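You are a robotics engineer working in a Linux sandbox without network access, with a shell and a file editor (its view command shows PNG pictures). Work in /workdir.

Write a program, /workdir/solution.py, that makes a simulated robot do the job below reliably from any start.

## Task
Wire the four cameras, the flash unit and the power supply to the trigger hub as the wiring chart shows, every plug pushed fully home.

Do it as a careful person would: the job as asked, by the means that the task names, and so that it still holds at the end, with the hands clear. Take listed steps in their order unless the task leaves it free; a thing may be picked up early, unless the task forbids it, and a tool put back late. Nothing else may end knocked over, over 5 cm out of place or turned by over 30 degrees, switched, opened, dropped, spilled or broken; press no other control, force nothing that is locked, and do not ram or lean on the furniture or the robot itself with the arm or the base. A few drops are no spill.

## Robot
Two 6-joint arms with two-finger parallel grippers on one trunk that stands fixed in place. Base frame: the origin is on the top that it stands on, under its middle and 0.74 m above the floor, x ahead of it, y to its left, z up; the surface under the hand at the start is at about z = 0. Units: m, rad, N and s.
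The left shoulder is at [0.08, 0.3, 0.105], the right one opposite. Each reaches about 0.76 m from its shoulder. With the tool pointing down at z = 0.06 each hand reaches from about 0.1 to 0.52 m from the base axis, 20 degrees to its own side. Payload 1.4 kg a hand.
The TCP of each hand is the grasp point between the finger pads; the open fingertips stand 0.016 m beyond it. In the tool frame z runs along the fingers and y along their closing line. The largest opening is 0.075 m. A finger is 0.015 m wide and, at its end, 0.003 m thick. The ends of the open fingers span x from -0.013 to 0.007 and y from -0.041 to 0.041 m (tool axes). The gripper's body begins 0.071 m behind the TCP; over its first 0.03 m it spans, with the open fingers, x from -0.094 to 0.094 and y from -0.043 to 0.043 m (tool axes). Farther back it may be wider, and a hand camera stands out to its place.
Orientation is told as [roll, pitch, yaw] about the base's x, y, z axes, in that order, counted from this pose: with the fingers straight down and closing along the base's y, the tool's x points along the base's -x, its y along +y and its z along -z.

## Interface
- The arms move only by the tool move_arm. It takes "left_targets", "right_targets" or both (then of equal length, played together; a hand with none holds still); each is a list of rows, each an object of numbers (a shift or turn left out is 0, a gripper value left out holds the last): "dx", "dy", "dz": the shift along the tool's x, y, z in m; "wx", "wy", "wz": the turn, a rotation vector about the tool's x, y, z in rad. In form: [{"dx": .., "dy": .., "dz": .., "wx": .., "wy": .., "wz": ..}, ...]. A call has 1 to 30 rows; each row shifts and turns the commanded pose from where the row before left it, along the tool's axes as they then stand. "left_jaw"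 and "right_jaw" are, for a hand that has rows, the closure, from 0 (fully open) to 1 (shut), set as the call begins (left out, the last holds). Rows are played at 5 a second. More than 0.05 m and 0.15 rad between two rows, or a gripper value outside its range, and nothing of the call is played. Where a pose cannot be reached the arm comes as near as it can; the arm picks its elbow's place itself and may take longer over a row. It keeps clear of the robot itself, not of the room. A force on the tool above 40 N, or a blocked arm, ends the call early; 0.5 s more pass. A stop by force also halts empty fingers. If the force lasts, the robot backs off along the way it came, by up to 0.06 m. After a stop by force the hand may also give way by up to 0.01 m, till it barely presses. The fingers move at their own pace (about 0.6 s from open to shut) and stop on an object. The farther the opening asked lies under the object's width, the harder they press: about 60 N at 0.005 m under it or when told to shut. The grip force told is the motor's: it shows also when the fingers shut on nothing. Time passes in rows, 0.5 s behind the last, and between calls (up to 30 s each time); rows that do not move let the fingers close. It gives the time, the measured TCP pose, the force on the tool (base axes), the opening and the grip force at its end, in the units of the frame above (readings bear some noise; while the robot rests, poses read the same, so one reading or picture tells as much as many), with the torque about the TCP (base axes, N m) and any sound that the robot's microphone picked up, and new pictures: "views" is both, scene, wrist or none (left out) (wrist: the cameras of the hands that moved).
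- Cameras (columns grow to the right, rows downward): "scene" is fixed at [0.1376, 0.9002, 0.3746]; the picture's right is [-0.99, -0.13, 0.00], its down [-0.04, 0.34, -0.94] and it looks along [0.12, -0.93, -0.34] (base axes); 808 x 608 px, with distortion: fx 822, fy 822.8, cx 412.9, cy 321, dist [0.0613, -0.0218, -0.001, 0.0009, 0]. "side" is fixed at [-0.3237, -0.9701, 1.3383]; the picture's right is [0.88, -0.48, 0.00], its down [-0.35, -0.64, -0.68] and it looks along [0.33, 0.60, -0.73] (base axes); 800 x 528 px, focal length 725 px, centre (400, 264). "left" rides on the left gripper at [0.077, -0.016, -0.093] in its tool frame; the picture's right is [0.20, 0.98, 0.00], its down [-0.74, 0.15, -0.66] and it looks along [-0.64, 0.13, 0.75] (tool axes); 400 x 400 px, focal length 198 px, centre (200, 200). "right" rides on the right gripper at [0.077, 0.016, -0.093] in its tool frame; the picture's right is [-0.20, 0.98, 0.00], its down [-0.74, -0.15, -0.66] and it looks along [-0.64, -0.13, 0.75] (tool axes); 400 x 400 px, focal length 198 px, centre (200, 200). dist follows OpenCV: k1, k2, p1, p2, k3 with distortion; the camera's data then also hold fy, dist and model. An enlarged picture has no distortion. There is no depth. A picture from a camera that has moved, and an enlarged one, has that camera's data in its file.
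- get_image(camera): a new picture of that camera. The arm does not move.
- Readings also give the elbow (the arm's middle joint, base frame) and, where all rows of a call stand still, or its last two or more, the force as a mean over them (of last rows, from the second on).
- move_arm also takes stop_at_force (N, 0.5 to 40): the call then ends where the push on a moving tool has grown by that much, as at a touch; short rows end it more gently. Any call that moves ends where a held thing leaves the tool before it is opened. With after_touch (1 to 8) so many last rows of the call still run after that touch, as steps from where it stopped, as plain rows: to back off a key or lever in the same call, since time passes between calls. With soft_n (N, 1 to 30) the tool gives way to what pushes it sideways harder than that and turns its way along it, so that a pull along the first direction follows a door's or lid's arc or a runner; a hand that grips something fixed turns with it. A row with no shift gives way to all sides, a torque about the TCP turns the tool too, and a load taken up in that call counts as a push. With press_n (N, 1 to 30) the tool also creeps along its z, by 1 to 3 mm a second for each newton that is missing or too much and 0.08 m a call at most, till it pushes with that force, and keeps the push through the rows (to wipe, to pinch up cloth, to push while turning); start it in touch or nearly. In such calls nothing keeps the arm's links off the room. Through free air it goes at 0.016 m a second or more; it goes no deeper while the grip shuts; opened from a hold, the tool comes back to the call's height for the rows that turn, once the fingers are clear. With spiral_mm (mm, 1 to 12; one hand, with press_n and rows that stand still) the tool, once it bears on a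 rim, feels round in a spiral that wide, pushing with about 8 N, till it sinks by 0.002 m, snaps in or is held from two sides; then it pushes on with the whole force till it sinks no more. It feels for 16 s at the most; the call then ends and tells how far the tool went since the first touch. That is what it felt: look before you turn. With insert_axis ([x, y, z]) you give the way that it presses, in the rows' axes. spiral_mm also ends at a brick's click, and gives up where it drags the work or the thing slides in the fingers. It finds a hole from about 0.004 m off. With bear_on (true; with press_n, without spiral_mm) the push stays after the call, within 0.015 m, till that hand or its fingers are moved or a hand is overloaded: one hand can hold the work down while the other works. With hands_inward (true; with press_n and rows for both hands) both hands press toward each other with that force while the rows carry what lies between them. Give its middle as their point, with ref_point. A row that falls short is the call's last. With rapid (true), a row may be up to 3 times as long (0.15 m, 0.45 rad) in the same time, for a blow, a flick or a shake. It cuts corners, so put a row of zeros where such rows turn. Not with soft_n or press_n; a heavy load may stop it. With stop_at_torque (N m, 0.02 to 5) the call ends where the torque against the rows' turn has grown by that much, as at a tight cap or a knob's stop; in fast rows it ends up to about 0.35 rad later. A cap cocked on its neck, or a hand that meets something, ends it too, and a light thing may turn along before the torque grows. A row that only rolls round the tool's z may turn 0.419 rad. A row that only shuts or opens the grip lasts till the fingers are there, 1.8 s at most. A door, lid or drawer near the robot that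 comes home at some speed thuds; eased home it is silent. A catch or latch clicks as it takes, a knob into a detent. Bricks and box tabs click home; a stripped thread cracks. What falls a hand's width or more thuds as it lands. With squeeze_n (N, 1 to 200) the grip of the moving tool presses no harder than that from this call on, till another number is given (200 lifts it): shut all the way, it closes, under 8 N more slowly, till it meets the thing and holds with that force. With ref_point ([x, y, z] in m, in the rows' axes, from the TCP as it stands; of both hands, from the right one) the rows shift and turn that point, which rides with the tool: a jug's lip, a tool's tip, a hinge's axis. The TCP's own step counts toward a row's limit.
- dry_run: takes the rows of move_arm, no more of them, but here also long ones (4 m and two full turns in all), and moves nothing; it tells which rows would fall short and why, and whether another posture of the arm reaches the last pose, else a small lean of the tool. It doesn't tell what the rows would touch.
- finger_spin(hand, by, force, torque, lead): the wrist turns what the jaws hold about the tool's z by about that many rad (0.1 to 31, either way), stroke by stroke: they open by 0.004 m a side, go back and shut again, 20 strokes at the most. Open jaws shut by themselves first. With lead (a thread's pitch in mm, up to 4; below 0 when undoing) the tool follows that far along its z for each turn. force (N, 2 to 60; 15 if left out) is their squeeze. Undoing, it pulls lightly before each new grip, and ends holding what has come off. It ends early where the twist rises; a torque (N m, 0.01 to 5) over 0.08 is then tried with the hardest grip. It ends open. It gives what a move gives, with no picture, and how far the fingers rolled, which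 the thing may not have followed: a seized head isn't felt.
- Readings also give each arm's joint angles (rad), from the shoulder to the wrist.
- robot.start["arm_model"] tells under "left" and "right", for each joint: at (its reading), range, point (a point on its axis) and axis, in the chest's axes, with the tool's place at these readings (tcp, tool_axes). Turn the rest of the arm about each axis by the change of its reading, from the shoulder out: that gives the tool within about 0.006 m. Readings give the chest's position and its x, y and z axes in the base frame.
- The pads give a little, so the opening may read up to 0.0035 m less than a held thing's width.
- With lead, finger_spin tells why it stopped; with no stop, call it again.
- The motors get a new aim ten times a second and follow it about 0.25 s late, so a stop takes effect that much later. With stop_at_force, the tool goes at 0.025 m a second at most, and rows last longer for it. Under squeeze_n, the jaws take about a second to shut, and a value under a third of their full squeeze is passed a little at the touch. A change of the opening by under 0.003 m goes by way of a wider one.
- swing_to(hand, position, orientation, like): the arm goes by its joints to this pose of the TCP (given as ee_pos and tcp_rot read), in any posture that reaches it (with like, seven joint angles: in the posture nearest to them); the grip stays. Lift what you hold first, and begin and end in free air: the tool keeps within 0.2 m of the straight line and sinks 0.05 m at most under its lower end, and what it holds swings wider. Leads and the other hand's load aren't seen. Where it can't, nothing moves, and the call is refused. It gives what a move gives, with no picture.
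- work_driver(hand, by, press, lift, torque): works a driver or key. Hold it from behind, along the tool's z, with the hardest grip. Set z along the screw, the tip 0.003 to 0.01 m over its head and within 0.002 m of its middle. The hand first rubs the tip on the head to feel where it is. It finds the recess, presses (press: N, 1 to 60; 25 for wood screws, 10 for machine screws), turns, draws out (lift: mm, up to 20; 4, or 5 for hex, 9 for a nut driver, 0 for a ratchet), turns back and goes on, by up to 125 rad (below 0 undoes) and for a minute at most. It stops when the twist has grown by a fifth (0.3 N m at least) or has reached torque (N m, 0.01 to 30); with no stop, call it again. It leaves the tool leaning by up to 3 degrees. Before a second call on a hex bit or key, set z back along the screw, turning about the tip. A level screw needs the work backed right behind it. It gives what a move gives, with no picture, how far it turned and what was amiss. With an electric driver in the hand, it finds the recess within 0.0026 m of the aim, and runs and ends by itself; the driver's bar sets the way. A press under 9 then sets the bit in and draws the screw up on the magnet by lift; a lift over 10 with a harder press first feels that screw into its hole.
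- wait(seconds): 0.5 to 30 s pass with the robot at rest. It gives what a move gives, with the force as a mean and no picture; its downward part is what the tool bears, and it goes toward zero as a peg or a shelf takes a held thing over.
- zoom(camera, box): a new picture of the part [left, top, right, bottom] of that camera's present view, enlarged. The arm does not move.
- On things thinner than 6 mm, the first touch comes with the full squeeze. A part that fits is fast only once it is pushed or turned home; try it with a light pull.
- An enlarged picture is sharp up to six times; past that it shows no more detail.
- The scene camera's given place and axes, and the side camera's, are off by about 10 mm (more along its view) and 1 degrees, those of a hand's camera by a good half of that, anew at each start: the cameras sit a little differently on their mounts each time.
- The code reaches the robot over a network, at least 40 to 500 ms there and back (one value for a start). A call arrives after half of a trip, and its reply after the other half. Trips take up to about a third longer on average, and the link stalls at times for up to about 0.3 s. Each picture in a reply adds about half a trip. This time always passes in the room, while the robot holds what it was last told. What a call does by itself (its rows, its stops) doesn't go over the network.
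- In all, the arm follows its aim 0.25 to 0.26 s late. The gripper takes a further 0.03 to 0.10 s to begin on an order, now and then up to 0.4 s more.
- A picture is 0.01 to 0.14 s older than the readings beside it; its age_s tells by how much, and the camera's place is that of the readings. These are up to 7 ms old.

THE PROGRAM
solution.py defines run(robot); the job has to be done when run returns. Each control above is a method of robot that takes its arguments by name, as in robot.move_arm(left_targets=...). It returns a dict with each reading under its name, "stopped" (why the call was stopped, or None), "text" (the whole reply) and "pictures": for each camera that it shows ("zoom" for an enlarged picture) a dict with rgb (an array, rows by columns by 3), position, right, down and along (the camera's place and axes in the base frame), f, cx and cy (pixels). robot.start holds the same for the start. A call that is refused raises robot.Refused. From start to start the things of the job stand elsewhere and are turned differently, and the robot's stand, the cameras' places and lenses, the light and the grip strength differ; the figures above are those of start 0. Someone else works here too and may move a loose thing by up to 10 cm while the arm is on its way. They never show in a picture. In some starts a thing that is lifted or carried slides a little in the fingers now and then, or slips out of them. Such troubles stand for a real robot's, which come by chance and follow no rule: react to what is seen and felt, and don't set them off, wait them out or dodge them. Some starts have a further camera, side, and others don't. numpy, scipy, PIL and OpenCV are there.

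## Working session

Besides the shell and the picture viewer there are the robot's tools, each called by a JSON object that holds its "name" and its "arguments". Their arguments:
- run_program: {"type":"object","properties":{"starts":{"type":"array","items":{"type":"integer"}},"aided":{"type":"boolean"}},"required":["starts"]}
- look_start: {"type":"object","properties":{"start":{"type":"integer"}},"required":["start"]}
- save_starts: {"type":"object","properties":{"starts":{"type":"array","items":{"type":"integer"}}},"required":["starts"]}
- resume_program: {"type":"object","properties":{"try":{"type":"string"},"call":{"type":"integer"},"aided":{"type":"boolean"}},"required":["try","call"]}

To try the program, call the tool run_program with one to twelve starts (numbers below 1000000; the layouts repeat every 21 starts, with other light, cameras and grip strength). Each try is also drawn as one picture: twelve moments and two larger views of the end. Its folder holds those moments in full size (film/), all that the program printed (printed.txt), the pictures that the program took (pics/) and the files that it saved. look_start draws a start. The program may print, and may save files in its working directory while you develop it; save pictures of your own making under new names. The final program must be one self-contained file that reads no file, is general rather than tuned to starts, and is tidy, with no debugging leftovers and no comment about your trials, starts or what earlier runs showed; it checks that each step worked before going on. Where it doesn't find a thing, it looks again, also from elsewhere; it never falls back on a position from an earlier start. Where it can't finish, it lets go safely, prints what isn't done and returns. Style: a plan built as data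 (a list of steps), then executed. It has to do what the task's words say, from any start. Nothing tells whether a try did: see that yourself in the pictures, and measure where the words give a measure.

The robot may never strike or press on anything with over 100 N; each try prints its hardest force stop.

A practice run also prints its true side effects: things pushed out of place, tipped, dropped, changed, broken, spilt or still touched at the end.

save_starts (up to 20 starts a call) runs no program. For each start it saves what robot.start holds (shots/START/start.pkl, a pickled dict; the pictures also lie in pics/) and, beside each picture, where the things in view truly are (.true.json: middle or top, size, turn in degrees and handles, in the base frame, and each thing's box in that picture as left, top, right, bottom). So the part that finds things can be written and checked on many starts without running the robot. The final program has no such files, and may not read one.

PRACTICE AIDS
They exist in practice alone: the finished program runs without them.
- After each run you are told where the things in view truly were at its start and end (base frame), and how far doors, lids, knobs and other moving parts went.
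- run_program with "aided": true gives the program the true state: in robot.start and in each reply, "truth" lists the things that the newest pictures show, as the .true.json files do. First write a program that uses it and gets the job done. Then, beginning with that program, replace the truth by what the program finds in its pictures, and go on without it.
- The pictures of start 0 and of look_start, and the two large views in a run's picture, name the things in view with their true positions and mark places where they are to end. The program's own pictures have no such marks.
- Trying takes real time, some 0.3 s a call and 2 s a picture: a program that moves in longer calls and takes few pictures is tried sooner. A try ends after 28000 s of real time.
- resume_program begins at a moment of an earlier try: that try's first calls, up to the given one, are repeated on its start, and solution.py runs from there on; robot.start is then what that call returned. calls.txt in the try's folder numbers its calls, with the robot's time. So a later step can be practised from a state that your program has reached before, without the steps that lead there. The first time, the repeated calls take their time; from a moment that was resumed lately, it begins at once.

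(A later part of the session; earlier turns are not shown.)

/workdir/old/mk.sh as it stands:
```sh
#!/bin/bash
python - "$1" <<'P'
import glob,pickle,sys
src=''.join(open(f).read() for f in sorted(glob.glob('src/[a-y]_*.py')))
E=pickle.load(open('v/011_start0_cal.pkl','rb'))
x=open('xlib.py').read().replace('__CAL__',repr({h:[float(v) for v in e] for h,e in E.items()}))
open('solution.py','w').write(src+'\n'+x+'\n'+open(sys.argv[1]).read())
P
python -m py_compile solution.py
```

```bash
cd /workdir && md5sum solution.py && wc -l src/*.py && cat mk.sh && cat src/h_job.py
```

```text
979b2ca847a7f253b13886e76d58e85d  solution.py
  217 src/a_geometry.py
  157 src/b_hand.py
  156 src/c_calib.py
  179 src/d_row.py
  160 src/e_table.py
  135 src/f_plug.py
  429 src/g_work.py
  539 src/h_job.py
 1972 total
#!/bin/bash
cd /workdir
if [ "$1" = final ]; then cat src/[a-y]_*.py | grep -v '#DBG$' > solution.py; else cat src/[a-y]_*.py xdev.py $1 > solution.py; fi
python -m py_compile solution.py
# ---------------------------------------------------------------- the job

# Poses of the left hand in the base frame; the right hand's are their mirror images.
ROW_LOOKS = [((0.33, 0.34, 0.13), (0, -0.25, -0.35)), ((0.31, 0.26, 0.09), (0, -0.45, 0.25)),
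             ((0.30, 0.20, 0.20), (0, -0.40, -0.45)), ((0.33, 0.14, 0.09), (0.2, -0.45, 0)),
             ((0.30, 0.06, 0.13), (-0.2, -0.3, 0.5)), ((0.32, 0.0, 0.09), (0, -0.45, -0.5))]
TABLE_LOOKS = [((0.28, 0.03, 0.13), (0, 0, -1.4)), ((0.28, 0.15, 0.15), (0, 0, -1.4)),
               ((0.28, 0.28, 0.15), (0, 0, -1.4)), ((0.28, 0.41, 0.15), (0, 0, -1.3))]
PARKED = ((0.30, 0.38, 0.15), (0, 0, -0.3))
OTHER_LOOKS = [(0, 0, 0), (0.04, 0.04, -0.01), (-0.02, -0.04, -0.02), (0.03, 0.09, 0)]  # shifts for looking again
CHART_LOOKS = [tool_pose((-0.11, y, 0.23), (0, -0.7, 0)) for y in (0.14, 0.07)]  # in the row's frame
FINGER_BOX = (100, 80, 300, 280)
TABLE_AREA = ((-0.34, -0.62), (0.09, 0.62))
DROOP = ((-0.17, -0.145, -0.075, -0.045), (0.003, 0.010, 0.043, SOCKET_HEIGHT))  # x and z along a plugged-in cable


def station(hand, look, shift=0):
    """The true pose of a hand that is sent to a look."""
    position, angles = look
    mirror = np.array([1, hand.side, 1])
    pose = tool_pose((np.array(position) + shift) * mirror, np.array(angles) * mirror * hand.side)
    return hand.chain.true_pose(hand.chain.solve(pose, hand.chain.home))


class Wire:
    """A connection that the chart asks for. Seen from above, its cable will hang as half an ellipse."""

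    def __init__(self, name, device, port):
        self.name, self.kind, self.port = name, port.kind, port
        self.sockets = sorted((device, port), key=lambda socket: -socket.y)
        self.middle = np.array([-BODY - RELIEF, (device.y + port.y) / 2])
        half = abs(device.y - port.y) / 2
        self.axes = np.array([np.sqrt(2 * (CABLE_LENGTH / np.pi) ** 2 - half ** 2), half])
        turns = np.linspace(0, np.pi, 70)
        self.loop = self.middle + self.axes * np.c_[-np.sin(turns), np.cos(turns)]

    def course(self, filled):
        """Points along which the lead hangs when these sockets are filled."""
        ends = [socket.y for socket in self.sockets if socket in filled]
        straight = np.arange(0, BODY + RELIEF if len(ends) == 2 else 0.11, 0.005)
        points = np.array([(-x, y) for y in ends for x in straight]).reshape(-1, 2)
        points = np.r_[points, self.loop] if len(ends) == 2 else points
        return np.c_[points, np.interp(points[:, 0], *DROOP)]

    def blocks(self, plug):
        """Whether this wire's plugs leave the fingers no room to take a loose one."""
        return room_to_take(plug.kind, plug.pose, self.sockets) < min(0.003, room_to_take(plug.kind, plug.pose, ()))

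    def strain(self, other):
        """From 0 on, how taut this wire's cable and another's would be if they were hooked together."""
        return max(np.ptp([socket.y for socket in self.sockets + other.sockets]) - 0.3, 0) / 0.025

    def hindrance(self, plug):
        """How much harder this wire makes it to take a loose plug."""
        inside = np.linalg.norm((plug.middle[:2] - self.middle) / self.axes) < 1
        return (3 * self.blocks(plug) + covered(plug.pose, self.course(self.sockets))
                + covered(plug.pose, self.loop[self.loop[:, 0] < -0.12]) + 0.15 * inside)


def covered(pose, cables):
    """From 1 for a plug right under cables to 0 for one well away from them."""
    return np.exp(-(gap(apply(pose, np.outer(np.linspace(-0.045, 0.005, 8), AHEAD)), cables) / 0.022) ** 2)


def buried(pose, cables):
    """Whether cables come down on a plug, so that the fingers cannot get under them."""
    return gap(apply(pose, np.outer(np.linspace(-BODY, 0, 8), AHEAD)), cables[cables[:, 2] < 0.03]) < 0.01


def pairings(items):
    """Every way to split an even number of items into pairs."""
    if not items:
        yield []
    for k in range(1, len(items)):
        for rest in pairings(items[1:k] + items[k + 1:]):
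            yield [(items[0], items[k]), *rest]


@dataclass
class Lead:
    """A lead as it was first found on the table."""
    plugs: list  # from left to right
    trail: np.ndarray

    def overlaps(self, other):
        """Whether this lead's cable runs into the other's loop, so that the two may be hooked together."""
        loop = other.trail.astype(np.float32)
        return max(cv2.pointPolygonTest(loop, point.tolist(), True) for point in self.trail) > 0.004


def pair_up(table, plugs):
    """Sort plugs of one kind into leads, by their cables and by how they lie."""
    plugs = sorted(plugs, key=lambda plug: -plug.middle[1])
    arrivals = [table.follow(plug, plugs) for plug in plugs]
    costs, trails = {}, {}
    for i, j in itertools.combinations(range(len(plugs)), 2):
        (forth, trail), (back, other_trail) = arrivals[i][j], arrivals[j][i]
        beside = inverse(plugs[i].pose) @ plugs[j].pose
        unusual = np.hypot(beside[0, 3], abs(beside[1, 3]) - 0.068)
        costs[i, j] = min((forth + back) / 2, 25) + min(unusual / 0.004, 8)
        trails[i, j] = trail if forth < back else other_trail
    say('  pairing', sorted(round(float(sum(costs[pair] for pair in pairs)), 1) for pairs in pairings(list(range(len(plugs)))))[:3])  #DBG
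    best = min(pairings(list(range(len(plugs)))), key=lambda pairs: sum(costs[pair] for pair in pairs))
    return [Lead([plugs[i], plugs[j]], trails[i, j]) for i, j in best]


def find_leads(table):
    """All the leads on the table."""
    leads = []
    for kind in KINDS:
        count = sum(socket.kind is kind for socket in SOCKETS)
        plugs = table.plugs(kind)[:count]
        if len(plugs) < count:
            raise Trouble(f"a {kind.name} plug is not to be seen")
        leads += pair_up(table, plugs)
    return leads


def best_order(wires, leads):
    """The wires with a lead for each, so that few loose plugs get covered by cables and no cable is drawn taut."""
    covers = np.array([[sum(map(wire.hindrance, lead.plugs)) for lead in leads] for wire in wires])
    drag = np.array([[((wire.middle[1] - np.mean([plug.middle[1] for plug in lead.plugs])) / 0.1) ** 2
                      if lead.plugs[0].kind is wire.kind else np.inf for lead in leads] for wire in wires])
    numbers = np.arange(len(wires))
    orders = np.array(list(itertools.permutations(numbers)))
    earlier, later = np.triu_indices(len(wires), 1)
    options = []
    for choice in orders[np.isfinite(drag[numbers, orders].sum(axis=1))]:
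        costs = covers[orders[:, earlier], choice[orders[:, later]]].sum(axis=1)
        strain = sum(wires[i].strain(wires[j]) for i, j in zip(earlier, later)
                     if leads[choice[i]].overlaps(leads[choice[j]]))
        options.append((costs.min() + drag[numbers, choice].sum() + strain, orders[costs.argmin()], choice))
    _, order, choice = min(options, key=lambda option: option[0])
    say('order', round(_, 2), [(wires[i].name.split()[1], round(leads[choice[i]].plugs[0].middle[1] * 1000)) for i in order])  #DBG
    return {wires[i]: leads[choice[i]] for i in order}


def apart(pose, other):
    """How far a plug's middle moves from one pose to the other, with something added for its turn."""
    middles = apply(pose, -BODY / 2 * AHEAD), apply(other, -BODY / 2 * AHEAD)
    return np.linalg.norm(middles[0] - middles[1]) + 0.02 * abs(wrap(heading(pose) - heading(other)))


def mismatch(plug, found):
    """How unlikely it is that something found on the table is this plug."""
    moved = apart(plug.pose, found.pose)
    return (min(moved / 0.005, 2.5) + (moved / 0.07) ** 2) * (1 if plug.seen else 0.3) + 20 * max(0.75 - found.score, 0)


class Job:
    """The steps of the job. Each tells whether it is done or has to be run again."""

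    def __init__(self, robot):
        self.hands = [Hand(robot, name) for name in ("left", "right")]
        self.workers = [Worker(hand) for hand in self.hands]
        self.gripper = {}  # for each hand, a full view in which its open gripper is marked
        self.wires = []
        self.hooked = set()  # wires whose leads overlap though they go to opposite sides of the hub
        self.loose = {}  # the plug on the table for each socket that is empty
        self.filled = {}  # the seat of the plug in each other socket
        self.table, self.table_changed = None, False
        self.doubted = []  # where a closer look showed no plug

    def cables(self, filled):
        return np.concatenate([wire.course(filled) for wire in self.wires])

    # ------------------------------------------------------------ looking

    def park(self, hand):
        if hand.route([above(hand.pose, TRAVEL_HEIGHT), station(hand, PARKED)]) is None:
            hand.ramp(hand.last_high)
        hand.move(above(hand.pose, TRAVEL_HEIGHT))
        hand.move(station(hand, PARKED), opening=FULL_OPENING)

    def look_at_chart(self, hand):
        """Views that have the chart's labels between the open fingers."""
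        views = []
        for goal in CHART_LOOKS:
            if hand.can_reach([goal]):
                hand.move(goal)
                views.append(mask_gripper(hand.view(), self.gripper[hand]))
        keep('chart', views)  #DBG
        self.park(hand)
        return views

    def survey(self, attempt):
        """Calibrate the hands, find the sockets and read the chart."""
        views, close, tips, table = [], [], {}, []
        for hand in self.hands:
            full, zoomed = [], []
            hand.chain.world = np.eye(4)
            hand.move(station(hand, ((0.33, 0.3, 0.14), (0, 0, 0))), opening=FULL_OPENING)
            for look in ROW_LOOKS + TABLE_LOOKS:
                hand.settle(station(hand, look, OTHER_LOOKS[attempt]))
                full.append(hand.view())
                zoomed.append(hand.view(FINGER_BOX))
            self.park(hand)
            full[0].free = (~ndimage.binary_dilation(gripper_silhouette(full), iterations=3)).astype(np.float32)
            self.gripper[hand] = full[0]
            tips[hand.chain] = fingertip_rays(zoomed)
            close += zoomed[:len(ROW_LOOKS)]
            table += full[len(ROW_LOOKS):]
            views += [mask_gripper(view, full[0]) for view in full + zoomed[:len(ROW_LOOKS)]]
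        keep('survey', views, list(tips.values()))  #DBG
        find_row(Calibration(views, tips), close)
        for view in self.gripper.values():
            mask_fingers(view, FULL_OPENING)
        sockets = camera_sockets(views)
        views += self.look_at_chart(self.hands[0])
        wires = [Wire("the power supply", SUPPLY, HUB_POWER), Wire("the flash unit", FLASH, HUB_FLASH)]
        wires += [Wire(f"the {colour} camera", sockets[colour], port)
                  for colour, port in zip(chart_order(views), HUB_PORTS)]
        self.table = TableMap(table, *TABLE_AREA)
        leads = best_order(wires, find_leads(self.table))
        self.wires = list(leads)
        self.hooked = {wire for one, other in itertools.combinations(wires, 2) for wire in (one, other)
                       if one.strain(other) > 0 and leads[one].overlaps(leads[other])}
        say('hooked', [wire.name for wire in self.hooked])  #DBG
        self.loose = {socket: plug for wire, lead in leads.items() for socket, plug in zip(wire.sockets, lead.plugs)}
        keep('table', table, self.table, list(self.loose.values())); say('leads', [(round(s.y * 1000), *np.round(p.middle[:2] * 1000).astype(int).tolist(), round(np.degrees(heading(p.pose))), round(p.score, 2)) for s, p in self.loose.items()])  #DBG
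        return True

    def scan(self, attempt):
        """Look the table over again, unless nothing has changed since the last time."""
        if not self.table_changed:
            return
        views = []
        for hand in self.hands:
            for look in reversed(TABLE_LOOKS):
                goal = station(hand, look, OTHER_LOOKS[attempt // 2 % len(OTHER_LOOKS)])
                hand.move(above(hand.pose, TRAVEL_HEIGHT), goal, opening=FULL_OPENING)
                views.append(mask_gripper(hand.view(), self.gripper[hand]))
            self.park(hand)
        self.track(views)

    def track(self, views):
        """Find the loose plugs again, and tell which is which by where each lay before."""
        self.table, self.table_changed = TableMap(views, *TABLE_AREA), False
        for kind in KINDS:
            known = [plug for plug in self.loose.values() if plug.kind is kind]
            hints = [(plug, 1.15) for plug in known] + [(plug, 0.65) for plug in self.doubted if plug.kind is kind]
            found = self.table.plugs(kind, hints=hints)[:len(known) + 3] if known else []
            costs = [[mismatch(plug, other) for other in found] + [8 if plug.seen else 12] * len(known)
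                     for plug in known]
            for i, j in zip(*linear_sum_assignment(np.reshape(costs, (len(known), len(found) + len(known))))):
                if j < len(found):
                    known[i].pose, known[i].score, known[i].seen = found[j].pose, found[j].score, True
                if j >= len(found) or costs[i][j] > 3: say('   match', kind.name, known[i].middle * 1000, j < len(found), round(costs[i][j], 1))  #DBG
        keep('table', views, self.table, list(self.loose.values())); say('leads', [(round(s.y * 1000), *np.round(p.middle[:2] * 1000).astype(int).tolist(), round(np.degrees(heading(p.pose))), round(p.score, 2)) for s, p in self.loose.items()])  #DBG

    # ------------------------------------------------------------ choosing

    def begins_at_hub(self, wire):
        """Whether a lead's end for the hub goes in first, lest the other end drag it into a hook."""
        return (wire in self.hooked
                and np.sign(wire.port.y) * (wire.port.y - self.loose[wire.port].middle[1]) < 0.045)

    def next_sockets(self, wire):
        """The sockets with which a wire can go on, the better one first.

        A plug that is carried past its partner would turn the lead over.
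        """
        empty = [socket for socket in wire.sockets if socket in self.loose]
        if len(empty) == 1:
            return empty
        if self.begins_at_hub(wire):
            return [wire.port]
        outward, cost = {}, {}
        for side, socket, other in zip((1, -1), empty, empty[::-1]):
            plug, partner = self.loose[socket], self.loose[other]
            awkward = ((room_to_take(plug.kind, plug.pose, self.filled) < 0.002)
                       + 0.5 * (room_to_take(partner.kind, partner.pose, [socket]) < 0.004)
                       + 0.6 * covered(partner.pose, wire.course([socket])))
            outward[socket] = side * (socket.y - plug.middle[1])
            cost[socket] = abs(outward[socket] - 0.06) + max(-outward[socket], 0) + 0.2 * awkward
        least = min(-0.02, max(outward.values()))
        return [socket for socket in sorted(empty, key=cost.get) if outward[socket] >= least]

    def can_bring(self, worker, grasp, plug, goal, room=0.002):
        """Whether a hand can take a plug in this way and bring it to a goal."""
        start, end = level(plug.pose) @ grasp.tool(plug.kind), goal @ grasp.tool(plug.kind)
        if (room_to_take(plug.kind, level(plug.pose), self.filled, grasp) < room
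                or clearance(end, plug.kind.width, ()) < 0.004):
            return False
        to_socket = path(start, end, CARRY_HEIGHT) + [shifted(end, HOVER)]
        onward = to_socket if end[2, 3] > 0.035 else [shifted(end, LIFT), end]
        return worker.hand.can_reach(path(worker.hand.pose, start, TRAVEL_HEIGHT) + onward)

    def way(self, plug, goal, grasps):
        """The first hand and grasp with which a plug can be brought to a goal, or None.

        Grasps that have failed on this plug come last.
        """
        middle = apply(inverse(self.hands[0].chain.world), (plug.middle + goal[:3, 3]) / 2)
        workers = sorted(self.workers, key=lambda worker: -worker.hand.side * middle[1])
        return next(((worker, grasp) for grasp in sorted(grasps, key=plug.failed.count) for worker in workers
                     if self.can_bring(worker, grasp, plug, goal)), None)

    def rest(self, socket, middle):
        """How far beside its lead's other end a socket's plug lies there, and which way its cable will turn it."""
        plug = self.loose[socket]
        wire = next(wire for wire in self.wires if socket in wire.sockets)
        partner = next(other for other in wire.sockets if other != socket)
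        side = np.sign(socket.y - partner.y)
        if partner in self.loose:
            return (side * (middle - self.loose[partner].middle)[1],
                    heading(plug.pose) + 5 * (middle - plug.middle) @ level(plug.pose)[:3, 1])
        beside = side * (middle[1] - partner.y)
        return beside, side * np.clip(4.9 * beside - 9.6 * middle[0] - 0.8, -0.3, 1.6)

    def better_spots(self, socket, coming):
        """Poses near that of a socket's plug from which it will be easy to take in its turn, the best first.

        coming are further sockets that will be filled before it.
        """
        plug, spots = self.loose[socket], []
        earlier = itertools.takewhile(lambda wire: socket not in wire.sockets, self.wires)
        filled_then = {*self.filled, *coming, *(other for wire in earlier for other in wire.sockets)}
        cables, cables_then = self.cables(self.filled), self.cables(filled_then)
        others = np.reshape([other.middle for other in self.loose.values() if other is not plug], (-1, 3))
        clutter = ndimage.uniform_filter(sum(self.table.lying.values()), 25)
        for x, y in itertools.product(np.arange(-0.22, -0.055, 0.0125), np.arange(-0.1, 0.11, 0.0125)):
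            middle = np.array([x, np.clip(plug.middle[1], -0.35, 0.35) + y, plug.kind.height / 2])
            shift = middle - plug.middle
            beside, angle = self.rest(socket, middle)
            pose, sprung = plug_pose(middle, np.clip(angle, -0.8, 0.8)), plug_pose(middle - 0.3 * shift, angle)
            trail = plug.middle + np.outer(np.linspace(0.3, 1, 12), shift)
            crossing = max(min(gap(plug.middle[None], cables), 0.015) - gap(trail, cables), 0)
            cost = (np.linalg.norm(shift) / 0.05 + 0.5 * abs(angle) + crossing / 0.003 + covered(sprung, cables_then)
                    + max(0.06 - beside, 0, beside - 0.24) / 0.02 + 3 * self.table.at(clutter, middle[None])[0]
                    + 4 * np.exp(-(gap(trail, others) / 0.035) ** 2))
            if np.linalg.norm(shift) > 0.025:
                spots.append((cost, pose, sprung))
        doubtful = []
        for _, pose, sprung in sorted(spots, key=lambda spot: spot[0]):
            if all(room_to_take(plug.kind, end, filled_then) > 0.006 for end in (pose, sprung)):
                if (not any(buried(end, cables_then) for end in (pose, sprung))
                        and self.way(Plug(plug.kind, sprung), frame(socket.place), PLUGGING_GRASPS)):
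                    yield pose
                else:
                    doubtful.append(pose)
        yield from doubtful

    # ------------------------------------------------------------ doing

    def side_step(self, hand, grasp, plug, goal, view, attempt):
        """The best side step that a hand can make in taking a plug, or None if it needs none."""
        tool = level(plug.pose) @ grasp.tool(plug.kind)
        reach = grasp.back + plug.kind.tip if goal[2, 3] > 0.035 else 0.02
        cables = np.concatenate([cable_as_seen(view, plug, wire.kind, wire.course(self.filled)) for wire in self.wires])
        for back, across in side_steps(tool, reach, cables, 0.016 + 0.004 * (attempt % 4), goal):
            start = shifted(tool, back + across)
            if np.allclose(start, tool) or (clearance(start, plug.kind.width, self.filled) > 0
                                            and hand.can_reach([shifted(start, HOVER), start, tool])):
                return back, across
        return None

    def take(self, worker, grasp, plug, goal, attempt):
        """Take a loose plug, if a closer look shows it as it seemed to lie."""
        expected, self.table_changed = plug.pose, True
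        pose, view = worker.find(plug, grasp)
        if pose is None or min(self.loose.values(), key=lambda other: apart(other.pose, pose)) is not plug:
            self.doubted = self.doubted[-2:] + [Plug(plug.kind, expected)]
            plug.seen = False
            raise Trouble("the plug is no longer where it was seen")
        plug.pose = pose
        if apart(pose, expected) > 0.02 or not self.can_bring(worker, grasp, plug, goal, room=0.001):
            self.table_changed = False
            say('   OTHERWISE', round(apart(pose, expected) * 1000, 1), round(room_to_take(plug.kind, level(pose), self.filled, grasp) * 1000, 1))  #DBG
            if apart(pose, expected) > 0.003:
                raise Trouble("the plug lies otherwise than it seemed")
            plug.failed += (grasp,)
            raise Trouble("the plug cannot be reached in this way")
        plug.seen, self.doubted = False, []
        side_step = self.side_step(worker.hand, grasp, plug, goal, view, attempt)
        # A cable on which the fingers stand would be carried to the socket with the plug.
        leeway = 2 * MM if side_step and goal[2, 3] > 0.035 and len(plug.failed) < 3 else np.inf
        # A cable that hangs over the plug shows farther ahead than it is.
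        beyond = 0.04 if gap(plug.middle[None], self.cables(self.filled)) < 0.05 else 0.003
        try:
            worker.take(pose, grasp, side_step, cable_on_nose(view, plug, beyond), leeway)
        except Trouble:
            plug.failed += (grasp,)
            raise

    def rearrange(self, socket, grasps, coming=()):
        """Move a socket's plug to where it is easier to take."""
        plug = self.loose[socket]
        for goal in itertools.islice(self.better_spots(socket, coming), len(plug.failed) % 4, 24, 4):
            way = self.way(plug, goal, grasps)
            if way:
                worker, grasp = way
                say('RELAY', plug.kind.name, plug.middle * 1000, round(np.degrees(heading(plug.pose))), '->', apply(goal, -BODY / 2 * AHEAD) * 1000, round(np.degrees(heading(goal))), worker.hand.name, grasp.pitch, grasp.back, round(grasp.yaw, 1), socket.name)  #DBG
                self.take(worker, grasp, plug, goal, 0)
                worker.lay_down(goal)
                plug.pose, plug.moves = goal, plug.moves + 1
                return
        self.table_changed = True
        raise Trouble("no hand can take the plug as it lies")

    def make_room(self, attempt, wire):
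        """Move aside the other leads' plugs that this wire would block or bury."""
        self.scan(attempt)
        others = {socket: plug for socket, plug in self.loose.items() if socket not in wire.sockets}
        blocked = ([socket for socket, plug in others.items() if wire.blocks(plug)]
                   or [socket for socket, plug in others.items()
                       if plug.moves < 2 and buried(plug.pose, wire.course(wire.sockets))])
        if blocked:
            self.rearrange(blocked[attempt % len(blocked)], BODY_GRASPS + CABLE_GRASPS, wire.sockets)
        return not blocked

    def connect(self, attempt, wire, count):
        """Plug in an end of a wire, after which so many of its two are in."""
        if sum(socket in self.filled for socket in wire.sockets) >= count:
            return True
        self.scan(attempt)
        sockets = self.next_sockets(wire)
        socket = sockets[attempt // 4 % len(sockets)]
        plug, goal = self.loose[socket], frame(socket.place)
        way = self.way(plug, goal, PLUGGING_GRASPS)
        if attempt % 4 == 3 or way is None:
            self.rearrange(socket, CABLE_GRASPS + BODY_GRASPS if attempt % 8 == 3 else BODY_GRASPS + CABLE_GRASPS)
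            return False
        worker, grasp = way
        say('PLACE', plug.kind.name, plug.middle * 1000, round(np.degrees(heading(plug.pose))), '->', socket.name, worker.hand.name, grasp.pitch, round(gap(plug.middle[None], self.cables(self.filled)) * 1000))  #DBG
        self.take(worker, grasp, plug, goal, attempt)
        for end in set(wire.sockets) & set(self.loose):
            self.loose[end].seen = False
        if plug.kind is DATA and worker.holds(DATA.height) and worker.lay_flat((-1) ** attempt, self.filled):
            say('TROUBLE laid flat')  #DBG
            return False
        lifted = worker.hand.pose
        try:
            seat = worker.plug_in(socket)
        except Trouble:
            worker.put_back(lifted)
            raise
        self.filled[socket] = seat
        del self.loose[socket]
        worker.let_go()
        self.make_sure(socket)
        return True

    def make_sure(self, socket):
        """Look at a plug that is in, and push it home again unless it stands as it should."""
        seat = self.filled[socket]
        for _ in range(3):
            pose, fit = seat.worker.see_seat(socket.kind, seat)
            if seat.matches(pose, fit):
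                if not seat.fit:
                    seat.plug, seat.fit = pose, fit
                return
            pressed = seat.worker.press_again(seat, pose if fit > 0.5 else seat.plug)
            seat.worker.let_go()
            seat.fit = 0 if pressed else seat.fit
        if not pressed:
            del self.filled[socket]
            self.loose[socket] = Plug(socket.kind, frame((-0.04, socket.y, 0)), seen=False)
            self.table_changed = True
            raise Trouble(f"the plug has come out of {socket.name}")

    def inspect(self, attempt):
        """Make sure of every plug, after putting back any that has come out."""
        if not all(self.connect(attempt, wire, count) for wire in self.wires for count in (1, 2)):
            return False
        for worker in self.workers:
            for socket in sorted(self.filled, key=lambda socket: socket.y * worker.hand.side):
                if self.filled[socket].worker is worker:
                    self.make_sure(socket)
            self.park(worker.hand)
        return True

    def clear_hands(self):
        """Let go of what is held and take both hands out of the way, if need be by way of the open table."""
        for worker in self.workers:
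            hand = worker.hand
            for attempt in range(5):
                try:
                    if worker.held is not None:
                        worker.let_go()
                    if attempt:
                        hand.move(shifted(hand.pose, (np.clip(-0.1 - hand.pose[0, 3], -0.03, 0.03), 0, 0.005)))
                    if np.linalg.norm(difference(station(hand, PARKED), hand.pose)[:3]) > 0.03:
                        self.park(hand)
                    break
                except Trouble as trouble:
                    print(trouble)
                    say('TROUBLE clearing', trouble)  #DBG


@dataclass
class Step:
    text: str
    action: object
    arguments: tuple = ()
    attempts: int = 16
    needed: bool = True


def attempt_step(job, step):
    """Run a step till it is done. Tells whether it was."""
    for attempt in range(step.attempts):
        try:
            if step.action(attempt, *step.arguments):
                return True
        except Trouble as trouble:
            print(f"{step.text}: {trouble}")
            say('TROUBLE', trouble)  #DBG
        finally:
            job.clear_hands()
    return False


def execute(job, plan):
    """Do the steps in turn. Tells whether all that are needed have been done."""
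    for number, step in enumerate(plan):
        if not attempt_step(job, step) and step.needed:
            print("Not done:", "; ".join(left.text for left in plan[number:] if left.needed))
            say('NOT DONE', len(job.filled))  #DBG
            return False
    return True


def wiring_plan(job):
    """The steps for the leads, one after the other; but hooked leads get their first ends plugged in together."""
    plan, together = [], [wire for wire in job.wires if job.begins_at_hub(wire)]
    for wire in job.wires:
        for begun in together[together.index(wire):] if wire in together else [wire]:
            plan += [Step(f"make room for the lead of {begun.name}", job.make_room, (begun,), attempts=7, needed=False),
                     Step(f"plug in one end of the lead of {begun.name}", job.connect, (begun, 1))]
        plan.append(Step(f"plug in the other end of the lead of {wire.name}", job.connect, (wire, 2)))
    return plan + [Step("make sure that every plug is still home", job.inspect)]


def run(robot):
    job = Job(robot)
    survey = Step("find the sockets, the chart and the leads, to wire the hub", job.survey, attempts=3)
    if execute(job, [survey]) and execute(job, wiring_plan(job)):
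        print("All six leads are plugged in.")
```

```bash
cd /workdir && cat src/f_plug.py
```

```text
# ---------------------------------------------------------------- a plug seen from close by

def plug_parts(kind):
    """Points whose hulls are a plug's body, strain relief, tip and the start of its cable."""
    def rings(*rings):
        turns = np.linspace(0, 2 * np.pi, 16, endpoint=False)
        return np.array([(x, r * np.cos(a), r * np.sin(a)) for x, r in rings for a in turns])

    rounding, signs = kind.rounding, np.array(list(itertools.product((-1, 1), repeat=3)))
    ball = rounding * unit(np.array(list(itertools.product((-1.0, 0.0, 1.0), repeat=3))))
    corners = signs * (np.array([BODY, kind.width, kind.height]) / 2 - rounding) - BODY / 2 * AHEAD
    tail = -BODY - RELIEF
    if kind is DATA:
        tip = signs * (kind.tip / 2, 6 * MM, 2.25 * MM) + kind.tip / 2 * AHEAD
    else:
        radius = (kind.hole[0] - 0.8 * MM) / 2
        tip = rings((0, radius), (kind.tip - radius, radius), (kind.tip, radius / 2))
    return ((corners[:, None] + ball).reshape(-1, 3), rings((-BODY, 3.7 * MM), (tail, 2.6 * MM)), tip,
            rings((tail, 2.5 * MM), (tail - 0.02, 6 * MM)))


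def plug_outline(view, kind, pose):
    """Points on the outline of a plug's body and relief, with the outward normals in the picture."""
    hulls = []
    for part in plug_parts(kind):
        pixels = view.project(apply(pose, part))
        order = cv2.convexHull(pixels.astype(np.float32), returnPoints=False)[:, 0]
        edges = np.roll(pixels[order], -1, axis=0) - pixels[order]
        hulls.append((part[order], pixels[order], edges, unit(edges)[:, ::-1] * (1, -1)))
    points, normals = [], []
    for (corners, _, edges, outward), covers, count in ((hulls[0], (1, 3), 120), (hulls[1], (0, 3), 40)):
        ends = np.r_[0, np.cumsum(np.linalg.norm(edges, axis=1))]
        where = np.interp((np.arange(count) + 0.5) / count * ends[-1], ends, np.arange(len(ends)))
        edge = where.astype(int)
        on_edge = corners[edge] + (where - edge)[:, None] * (np.roll(corners, -1, axis=0) - corners)[edge]
        pixels = view.project(apply(pose, on_edge))
        shown = np.all([np.sum((pixels[:, None] - hulls[k][1]) * hulls[k][3], axis=2).max(axis=1) > 1
                        for k in covers], axis=0)
        points.append(on_edge[shown])
        normals.append(outward[edge][shown])
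    return np.concatenate(points), np.concatenate(normals)


def fit_plug(views, kind, guess, spread, reach=2.0):
    """Move a plug's outline onto the edges in the views. Gives its pose and how well that fits.

    spread tells how far the guess may be off, along and about the plug's own axes;
    edges draw the outline from about reach mm away.
    """
    images = [cv2.GaussianBlur(np.log(view.rgb.astype(np.float32) + 15), (0, 0), 1.0) for view in views]
    change, offsets = np.zeros(6), np.linspace(-2.5, 2.5, 41)
    for width in np.r_[np.geomspace(reach, 0.25, 14), 0.25, 0.25]:
        pose, rows, targets, weights, fits = guess @ nudge(change), [], [], [], []
        for view, image in zip(views, images):
            points, normals = plug_outline(view, kind, pose)
            pixels = view.project(apply(pose, points))
            scale = view.focal * MM / np.linalg.norm(pose[:3, 3] - view.eye)
            lines = (pixels[:, None] + normals[:, None] * (offsets * width * scale)[:, None]).astype(np.float32)
            free = cv2.remap(view.free, lines, None, cv2.INTER_LINEAR) > 0.99
            profile = cv2.remap(image, lines, None, cv2.INTER_LINEAR, borderMode=cv2.BORDER_REPLICATE)
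            slope = np.linalg.norm(np.gradient(profile, offsets * width, axis=1), axis=2)
            edge = free * slope ** 2 / (slope ** 2 + 0.6 ** 2)
            pull = edge ** 2 * np.exp(-offsets ** 2 / 2)
            moves = [view.project(apply(guess @ nudge(change + 1e-5 * axis), points)) - pixels
                     for axis in np.eye(6)]
            rows.append(np.sum(np.array(moves) * normals, axis=2).T / 1e-5 / scale)
            targets.append(pull @ offsets * width / (pull.sum(axis=1) + 1e-9))
            weights.append(free[:, 20] * pull.max(axis=1) / (pull.max(axis=1) + 0.1) / (0.5 + width) ** 2)
            fits.append(edge[free[:, 20], 16:25].max(axis=1))
        rows, targets, weights, fits = map(np.concatenate, (rows, targets, weights, fits))
        prior = 1 / np.square(spread)
        change = change + np.linalg.solve(rows.T * weights @ rows + np.diag(prior),
                                          rows.T @ (weights * targets) - prior * change)
    return guess @ nudge(change), float(fits.mean()) if len(fits) > 10 else 0.0


def align(view, earlier, place):
    """Shift a view so that it shows the lettering over a socket's place just where an earlier view does."""
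    pitch, reach, label = 0.1 * MM, 30, place + 0.02 * UP
    points = grid(label, np.outer(np.arange(-90, 91) * pitch, UP), np.outer(np.arange(-160, 161) * pitch, LEFT))
    then, now = (ndimage.gaussian_laplace(colours.sum(axis=2), 3) * ndimage.binary_erosion(seen, iterations=12)
                 for colours, seen in (earlier.unwarp(points), view.unwarp(points)))
    up, left = (np.array(peak(cv2.matchTemplate(np.pad(now, reach), then, cv2.TM_CCORR))) - reach) * pitch
    view.centre = view.centre + view.project(label + (0, left, up)) - view.project(label)


def find_plug(view, plug):
    """The pose of a loose plug in a close view of where it should be, or None."""
    kind, middle = plug.kind, plug.middle[:2]
    found = TableMap([view], middle - 0.055, middle + 0.055, 0.8 * MM, 0.007).plugs(kind, 0.3)
    guesses = [other.pose for other in found if np.linalg.norm(other.middle - plug.middle) < 0.025][:2]
    rolls = [(np.eye(4), 1.0)] + [(frame(0.003 * UP, turn(np.pi / 2 * AHEAD)), 0.8)] * (kind is DATA)
    colour = sum(lead_colours(view.rgb.astype(np.float32), view.free > 0.5).values())
    inside = np.array(list(itertools.product(np.linspace(-0.9, -0.1, 9), *[np.linspace(-0.3, 0.3, 5)] * 2)))
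    best, most = None, 0
    scores = []  #DBG
    for guess, (roll, trust) in itertools.product(guesses + [level(plug.pose)], rolls):
        pose, fit = fit_plug([view], kind, guess @ roll, (0.003, 0.003, 0.002, 0.2, 0.08, 0.1), 3.0)
        pixels = view.project(apply(pose, inside * (BODY, kind.width, kind.height)))
        score = trust * fit * np.mean(ndimage.map_coordinates(colour, pixels.T[::-1], order=1) > 0.3) ** 3
        scores.append(round(float(score), 2))  #DBG
        off = np.linalg.norm(apply(pose, -BODY / 2 * AHEAD) - plug.middle)
        if score > 0.2 and off < 0.025 and score / (1 + (off / 0.015) ** 2) > most:
            best, most = pose, score / (1 + (off / 0.015) ** 2)
    say('   hover', *([] if best is None else [show(inverse(plug.pose) @ best), 'z', round(best[2, 3] * 1000, 1)]), scores); keep('lost' if best is None else 'hover', view, kind, plug.pose if best is None else best)  #DBG
    return best


def cable_evidence(view, plug, kind, points):
    """From -0.5 to 0.5, how much a close view of a plug shows a cable of this kind at a grid of points."""
    evidence = (lead_colours(view.rgb.astype(np.float32), view.free > 0.5)[kind] - 0.5) * view.free
    for part in plug_parts(plug.kind):
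        cv2.fillConvexPoly(evidence, cv2.convexHull(view.project(apply(plug.pose, part)).astype(np.int32)), 0)
    return ndimage.map_coordinates(evidence, view.project(points).T[::-1], order=1).T


def cable_on_nose(view, plug, beyond):
    """Whether a cable runs across the front of a plug, or so far beyond it, and would be lifted with it."""
    aside = np.outer((1, -1), plug.kind.width / 2 + np.linspace(0.004, 0.012, 5)).ravel()
    along = np.arange(-0.024, plug.kind.tip + beyond, 0.001)
    points = apply(level(plug.pose), grid(0.003 * UP, np.outer(aside, LEFT), np.outer(along, AHEAD)))
    clear_of_row = points[..., 0] < -0.018
    return any((cable_evidence(view, plug, kind, points) * clear_of_row).max(axis=1).min() > 0.3 for kind in KINDS)


def cable_as_seen(view, plug, kind, course):
    """The part of a cable's course near a plug, shifted to where a close view of the plug shows it."""
    near = course[np.linalg.norm(course[:, :2] - plug.middle[:2], axis=1) < 0.075]
    steps = np.linspace(-0.02, 0.02, 21)
    shifts = grid(0, np.outer(steps, AHEAD), np.outer(steps, LEFT)).reshape(-1, 3)
    scores = cable_evidence(view, plug, kind, near + shifts[:, None]).sum(axis=1)
    best = np.argmax(scores - np.linalg.norm(shifts, axis=1) / 0.008)
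    return near + shifts[best] if scores[best] > -0.5 else near[:0]
```

```bash
cd /workdir && cat u87.py u88.py u83.py u85.py u86.py; ls; ls tries 2>/dev/null | tail -30
```

```text
import sys,glob,os,json,pickle,importlib.util
from PIL import Image
from multiprocessing import Pool
exec(open('old/final_047.py').read())
class V(View):
    def __init__(self,f):
        j=json.load(open(f.replace('.png','.json'))); self.rgb=np.asarray(Image.open(f).convert('RGB')); self.focal=j['f']
        self.centre=np.array([j['cx'],j['cy']])-.5; self.free=np.ones(self.rgb.shape[:2],np.float32)
        self.pose=picture_pose(j); self.eye=self.pose[:3,3]; self.id=int(os.path.basename(f).split('_')[0])
    def move(self,T): self.pose=T@self.pose; self.eye=self.pose[:3,3]
def align(view, first, y):
    pitch, reach, label = 0.1 * MM, 30, y * LEFT + (SOCKET_HEIGHT + 0.02) * UP
    points = grid(label, np.outer(np.arange(-90, 91) * pitch, UP), np.outer(np.arange(-160, 161) * pitch, LEFT))
    then, now = (ndimage.gaussian_laplace(colours.sum(axis=2), 3) * ndimage.binary_erosion(seen, iterations=12)
                 for colours, seen in (first.unwarp(points), view.unwarp(points)))
    m=cv2.matchTemplate(np.pad(now, reach), then, cv2.TM_CCORR)
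    up, left = (np.array(peak(m)) - reach) * pitch
    view.centre = view.centre + view.project(label + (0, left, up)) - view.project(label)
    return left*1000,up*1000,m.max()/np.linalg.norm(now)/np.linalg.norm(then)
def one(d):
    cv2.setNumThreads(1)
    fs=sorted(glob.glob(d+'/pics/*_zoom.png'),key=lambda f:int(os.path.basename(f).split('_')[0]))
    vs=[(f,V(f)) for f in fs]; vs=[(f,v) for f,v in vs if v.focal>1050 and v.eye[2]>0.14]
    groups=[]
    for f,v in vs:
        for g in groups:
            if np.linalg.norm(g[0][1].eye-v.eye)<0.009 and g[0][1].pose[:3,0]@v.pose[:3,0]>0.995: g.append((f,v)); break
        else: groups.append([(f,v)])
    out=[]
    for g in groups:
        a=V(g[0][0]); ray=a.pose[:3,:3]@a.directions([200,200]); mid=a.eye+ray*np.linalg.norm(np.array([0.421,0,0.05])[[0,2]]-a.eye[[0,2]])
        c=a.rgb[190:215,190:210].reshape(-1,3).mean(0)
        best=max(((fit_plug([a],k,frame(mid+0.014*AHEAD+s*ray),(0.004,0.004,0.004,0.1,0.1,0.1),3.0),k) for k in (DATA,POWER) for s in(-0.01,0,0.01)),key=lambda o:o[0][1])
        (p,fit),k=best; T=frame(SOCKET_HEIGHT*UP)@inverse(p); a.move(T); P=frame(SOCKET_HEIGHT*UP)
        sp=(0.002,0.002,0.0003,0.03,0.05,0.06)
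        P,fit=fit_plug([a],k,P,(0.002,0.002,0.002,0.03,0.05,0.06))
        for n,(f,_) in enumerate(g[1:]):
            b=V(f); b.move(T); raw,_=fit_plug([b],k,P,sp); sh=align(b,a,0); reg,fb=fit_plug([b],k,P,sp)
            out.append((d[5:],a.id,b.id,k.name,n,len(g),(raw-P)[0,3]*1000,(reg-P)[:3,3]*1000,np.degrees(turn_vector(inverse(P)@reg)),sh,fit,fb))
    return out
if __name__=='__main__':
    np.set_printoptions(precision=2,suppress=True)
    R=sum(Pool(8).map(one,sorted(sum((glob.glob(f'runs/{r}_start*') for r in sys.argv[1:]),[]))),[])
    pickle.dump(R,open('v/u87.pkl','wb'))
    raw=np.array([r[6] for r in R]); reg=np.array([r[7][0] for r in R]); q=np.array([r[9][2] for r in R])
    print(len(R),'raw',np.percentile(raw,[1,5,25,50,75,95,99]),'reg',np.percentile(reg,[1,5,25,50,75,95,99]),'q',np.percentile(q,[0,1,5,50]),'shift',np.abs([r[9][:2] for r in R]).max(0))
    for r in R:
        if abs(r[7][0])>0.25 or r[9][2]<0.7: print(*r[:6],f'raw {r[6]:.2f}',r[7],r[8],np.array(r[9]),f'{r[10]:.2f} {r[11]:.2f}')
src=open('u87.py').read().replace('old/final_047.py','old/final_048.py'); exec(src[:src.index('def align')])
def one(d):
    cv2.setNumThreads(1)
    fs=sorted(glob.glob(d+'/pics/*_zoom.png'),key=lambda f:int(os.path.basename(f).split('_')[0])); out=[]
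    for f in fs:
        v=V(f)
        if abs(v.focal-879.6)>3: continue
        ray=v.pose[:3,:3]@v.directions([200,200]); best=None
        col=lead_colours(v.rgb.astype(np.float32),v.free>0.5); k=max(KINDS,key=lambda k:col[k][170:230,175:225].mean())
        m0=v.eye+ray*(0.006-v.eye[2])/ray[2]; v.move(frame((-0.435,0,0))); m0=m0-(0.435,0,0)
        right=v.pose[:3,0]; found=TableMap([v],m0[:2]-0.05,m0[:2]+0.05,0.8*MM,0.007).plugs(k,0.2)
        gs=[p.pose for p in found if np.linalg.norm(p.middle-m0)<0.025][:2]
        gs+=[plug_pose(m0,np.arctan2(-right[0],right[1])+s) for s in(-0.2,0.2)]
        p,fit=max((fit_plug([v],k,shifted(g,s*ray),(0.004,0.004,0.004,0.15,0.1,0.12),3.0) for g in gs for s in(-0.006,0.006)),key=lambda o:o[1])
        out.append((f,k.name,p,fit))
    return out
if __name__=='__main__':
    R=sum(Pool(2).map(one,sorted(sum((glob.glob(f'runs/{r}_start*') for r in sys.argv[1:]),[])),1),[])
    pickle.dump(R,open('v/u88.pkl','wb')); print(len(R),np.percentile([r[3] for r in R],[1,5,25,50]))
import sys,glob,os,numpy as np
from PIL import Image, ImageDraw
run=sys.argv[1]; ds=sorted(glob.glob(f'runs/{run}_start*')); a,b=int(sys.argv[2]),int(sys.argv[3]); ds=ds[a:b]
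n=6; S=250
M=Image.new('RGB',(n*S,len(ds)*S))
for r,d in enumerate(ds):
    fs=sorted(glob.glob(d+'/pics/*_zoom.png'),key=lambda f:int(os.path.basename(f).split('_')[0]))[-n:]
    for c,f in enumerate(fs):
        im=np.asarray(Image.open(f).convert('RGB').resize((S,S),Image.LANCZOS))/255.
        im=Image.fromarray((255*im**0.6).astype(np.uint8)); ImageDraw.Draw(im).text((3,3),d.split('start')[1]+' '+os.path.basename(f)[:4],fill=(255,0,255)); M.paste(im,(c*S,r*S))
M.save(sys.argv[4])
import sys,glob,os,numpy as np
from PIL import Image, ImageDraw
fs=sorted(glob.glob(f'runs/{sys.argv[1]}/pics/*_zoom.png'),key=lambda f:int(os.path.basename(f).split('_')[0]))[20:]
S=130;n=14
M=Image.new('RGB',(n*S,((len(fs)+n-1)//n)*S))
for i,f in enumerate(fs):
    im=np.asarray(Image.open(f).convert('RGB').resize((S,S),Image.LANCZOS))/255.
    im=Image.fromarray((255*im**0.6).astype(np.uint8)); ImageDraw.Draw(im).text((3,3),os.path.basename(f).split('_')[0],fill=(255,0,255)); M.paste(im,((i%n)*S,(i//n)*S))
M.save(sys.argv[2])
import sys,glob,os,numpy as np
from PIL import Image, ImageDraw
run,out,S,n=sys.argv[1],sys.argv[2],int(sys.argv[3]),int(sys.argv[4]); ks=sys.argv[5:]
M=Image.new('RGB',(n*S,((len(ks)+n-1)//n)*S))
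for i,k in enumerate(ks):
    f=glob.glob(f'runs/{run}/pics/{int(k):03d}_*.png')[0]
    im=np.asarray(Image.open(f).convert('RGB').resize((S,S),Image.LANCZOS))/255.
    im=Image.fromarray((255*im**0.6).astype(np.uint8)); ImageDraw.Draw(im).text((3,3),os.path.basename(f),fill=(255,0,255)); M.paste(im,((i%n)*S,(i//n)*S))
M.save(out)
__pycache__
ba0.py
ba1.py
ba2.py
chk.py
dev.py
e1.py
e2.py
e3.py
e4.py
ed.py
kin.py
lib0.py
lib1.py
maps.py
mk.sh
mont.py
old
ortho.py
p37.py
p38.py
pb1.txt
pics
pk.py
probe.py
runs
shots
sm.sh
solution.py
src
start0
t1.py
t10.py
t11.py
t2.py
t3.py
t4.py
t5.py
t50.py
t6.py
t7.py
t8.py
t9.py
u1.py
u10.py
u11.py
u12.py
u13.py
u14.py
u15.py
u16.py
u17.py
u18.py
u19.py
u2.py
u20.py
u21.py
u22.py
u23.py
u24.py
u25.py
u26.py
u27.py
u28.py
u29.py
u3.py
u30.py
u31.py
u32.py
u33.py
u34.py
u35.py
u36.py
u37.py
u38.py
u39.py
u4.py
u40.py
u41.py
u42.py
u43.py
u44.py
u45.py
u46.py
u47.py
u48.py
u49.py
u5.py
u50.py
u51.py
u6.py
u60.py
u61.py
u62.py
u63.py
u64.py
u65.py
u66.py
u67.py
u68.py
u69.py
u7.py
u70.py
u71.py
u72.py
u73.py
u74.py
u75.py
u76.py
u77.py
u78.py
u79.py
u8.py
u80.py
u81.py
u82.py
u83.py
u84.py
u85.py
u86.py
u87.py
u88.py
u9.py
v
x1.py
x2.py
x3.py
x4.py
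x5.py
x6.py
x7.py
x8.py
xdev.py
xhook.py
xlib.py
```

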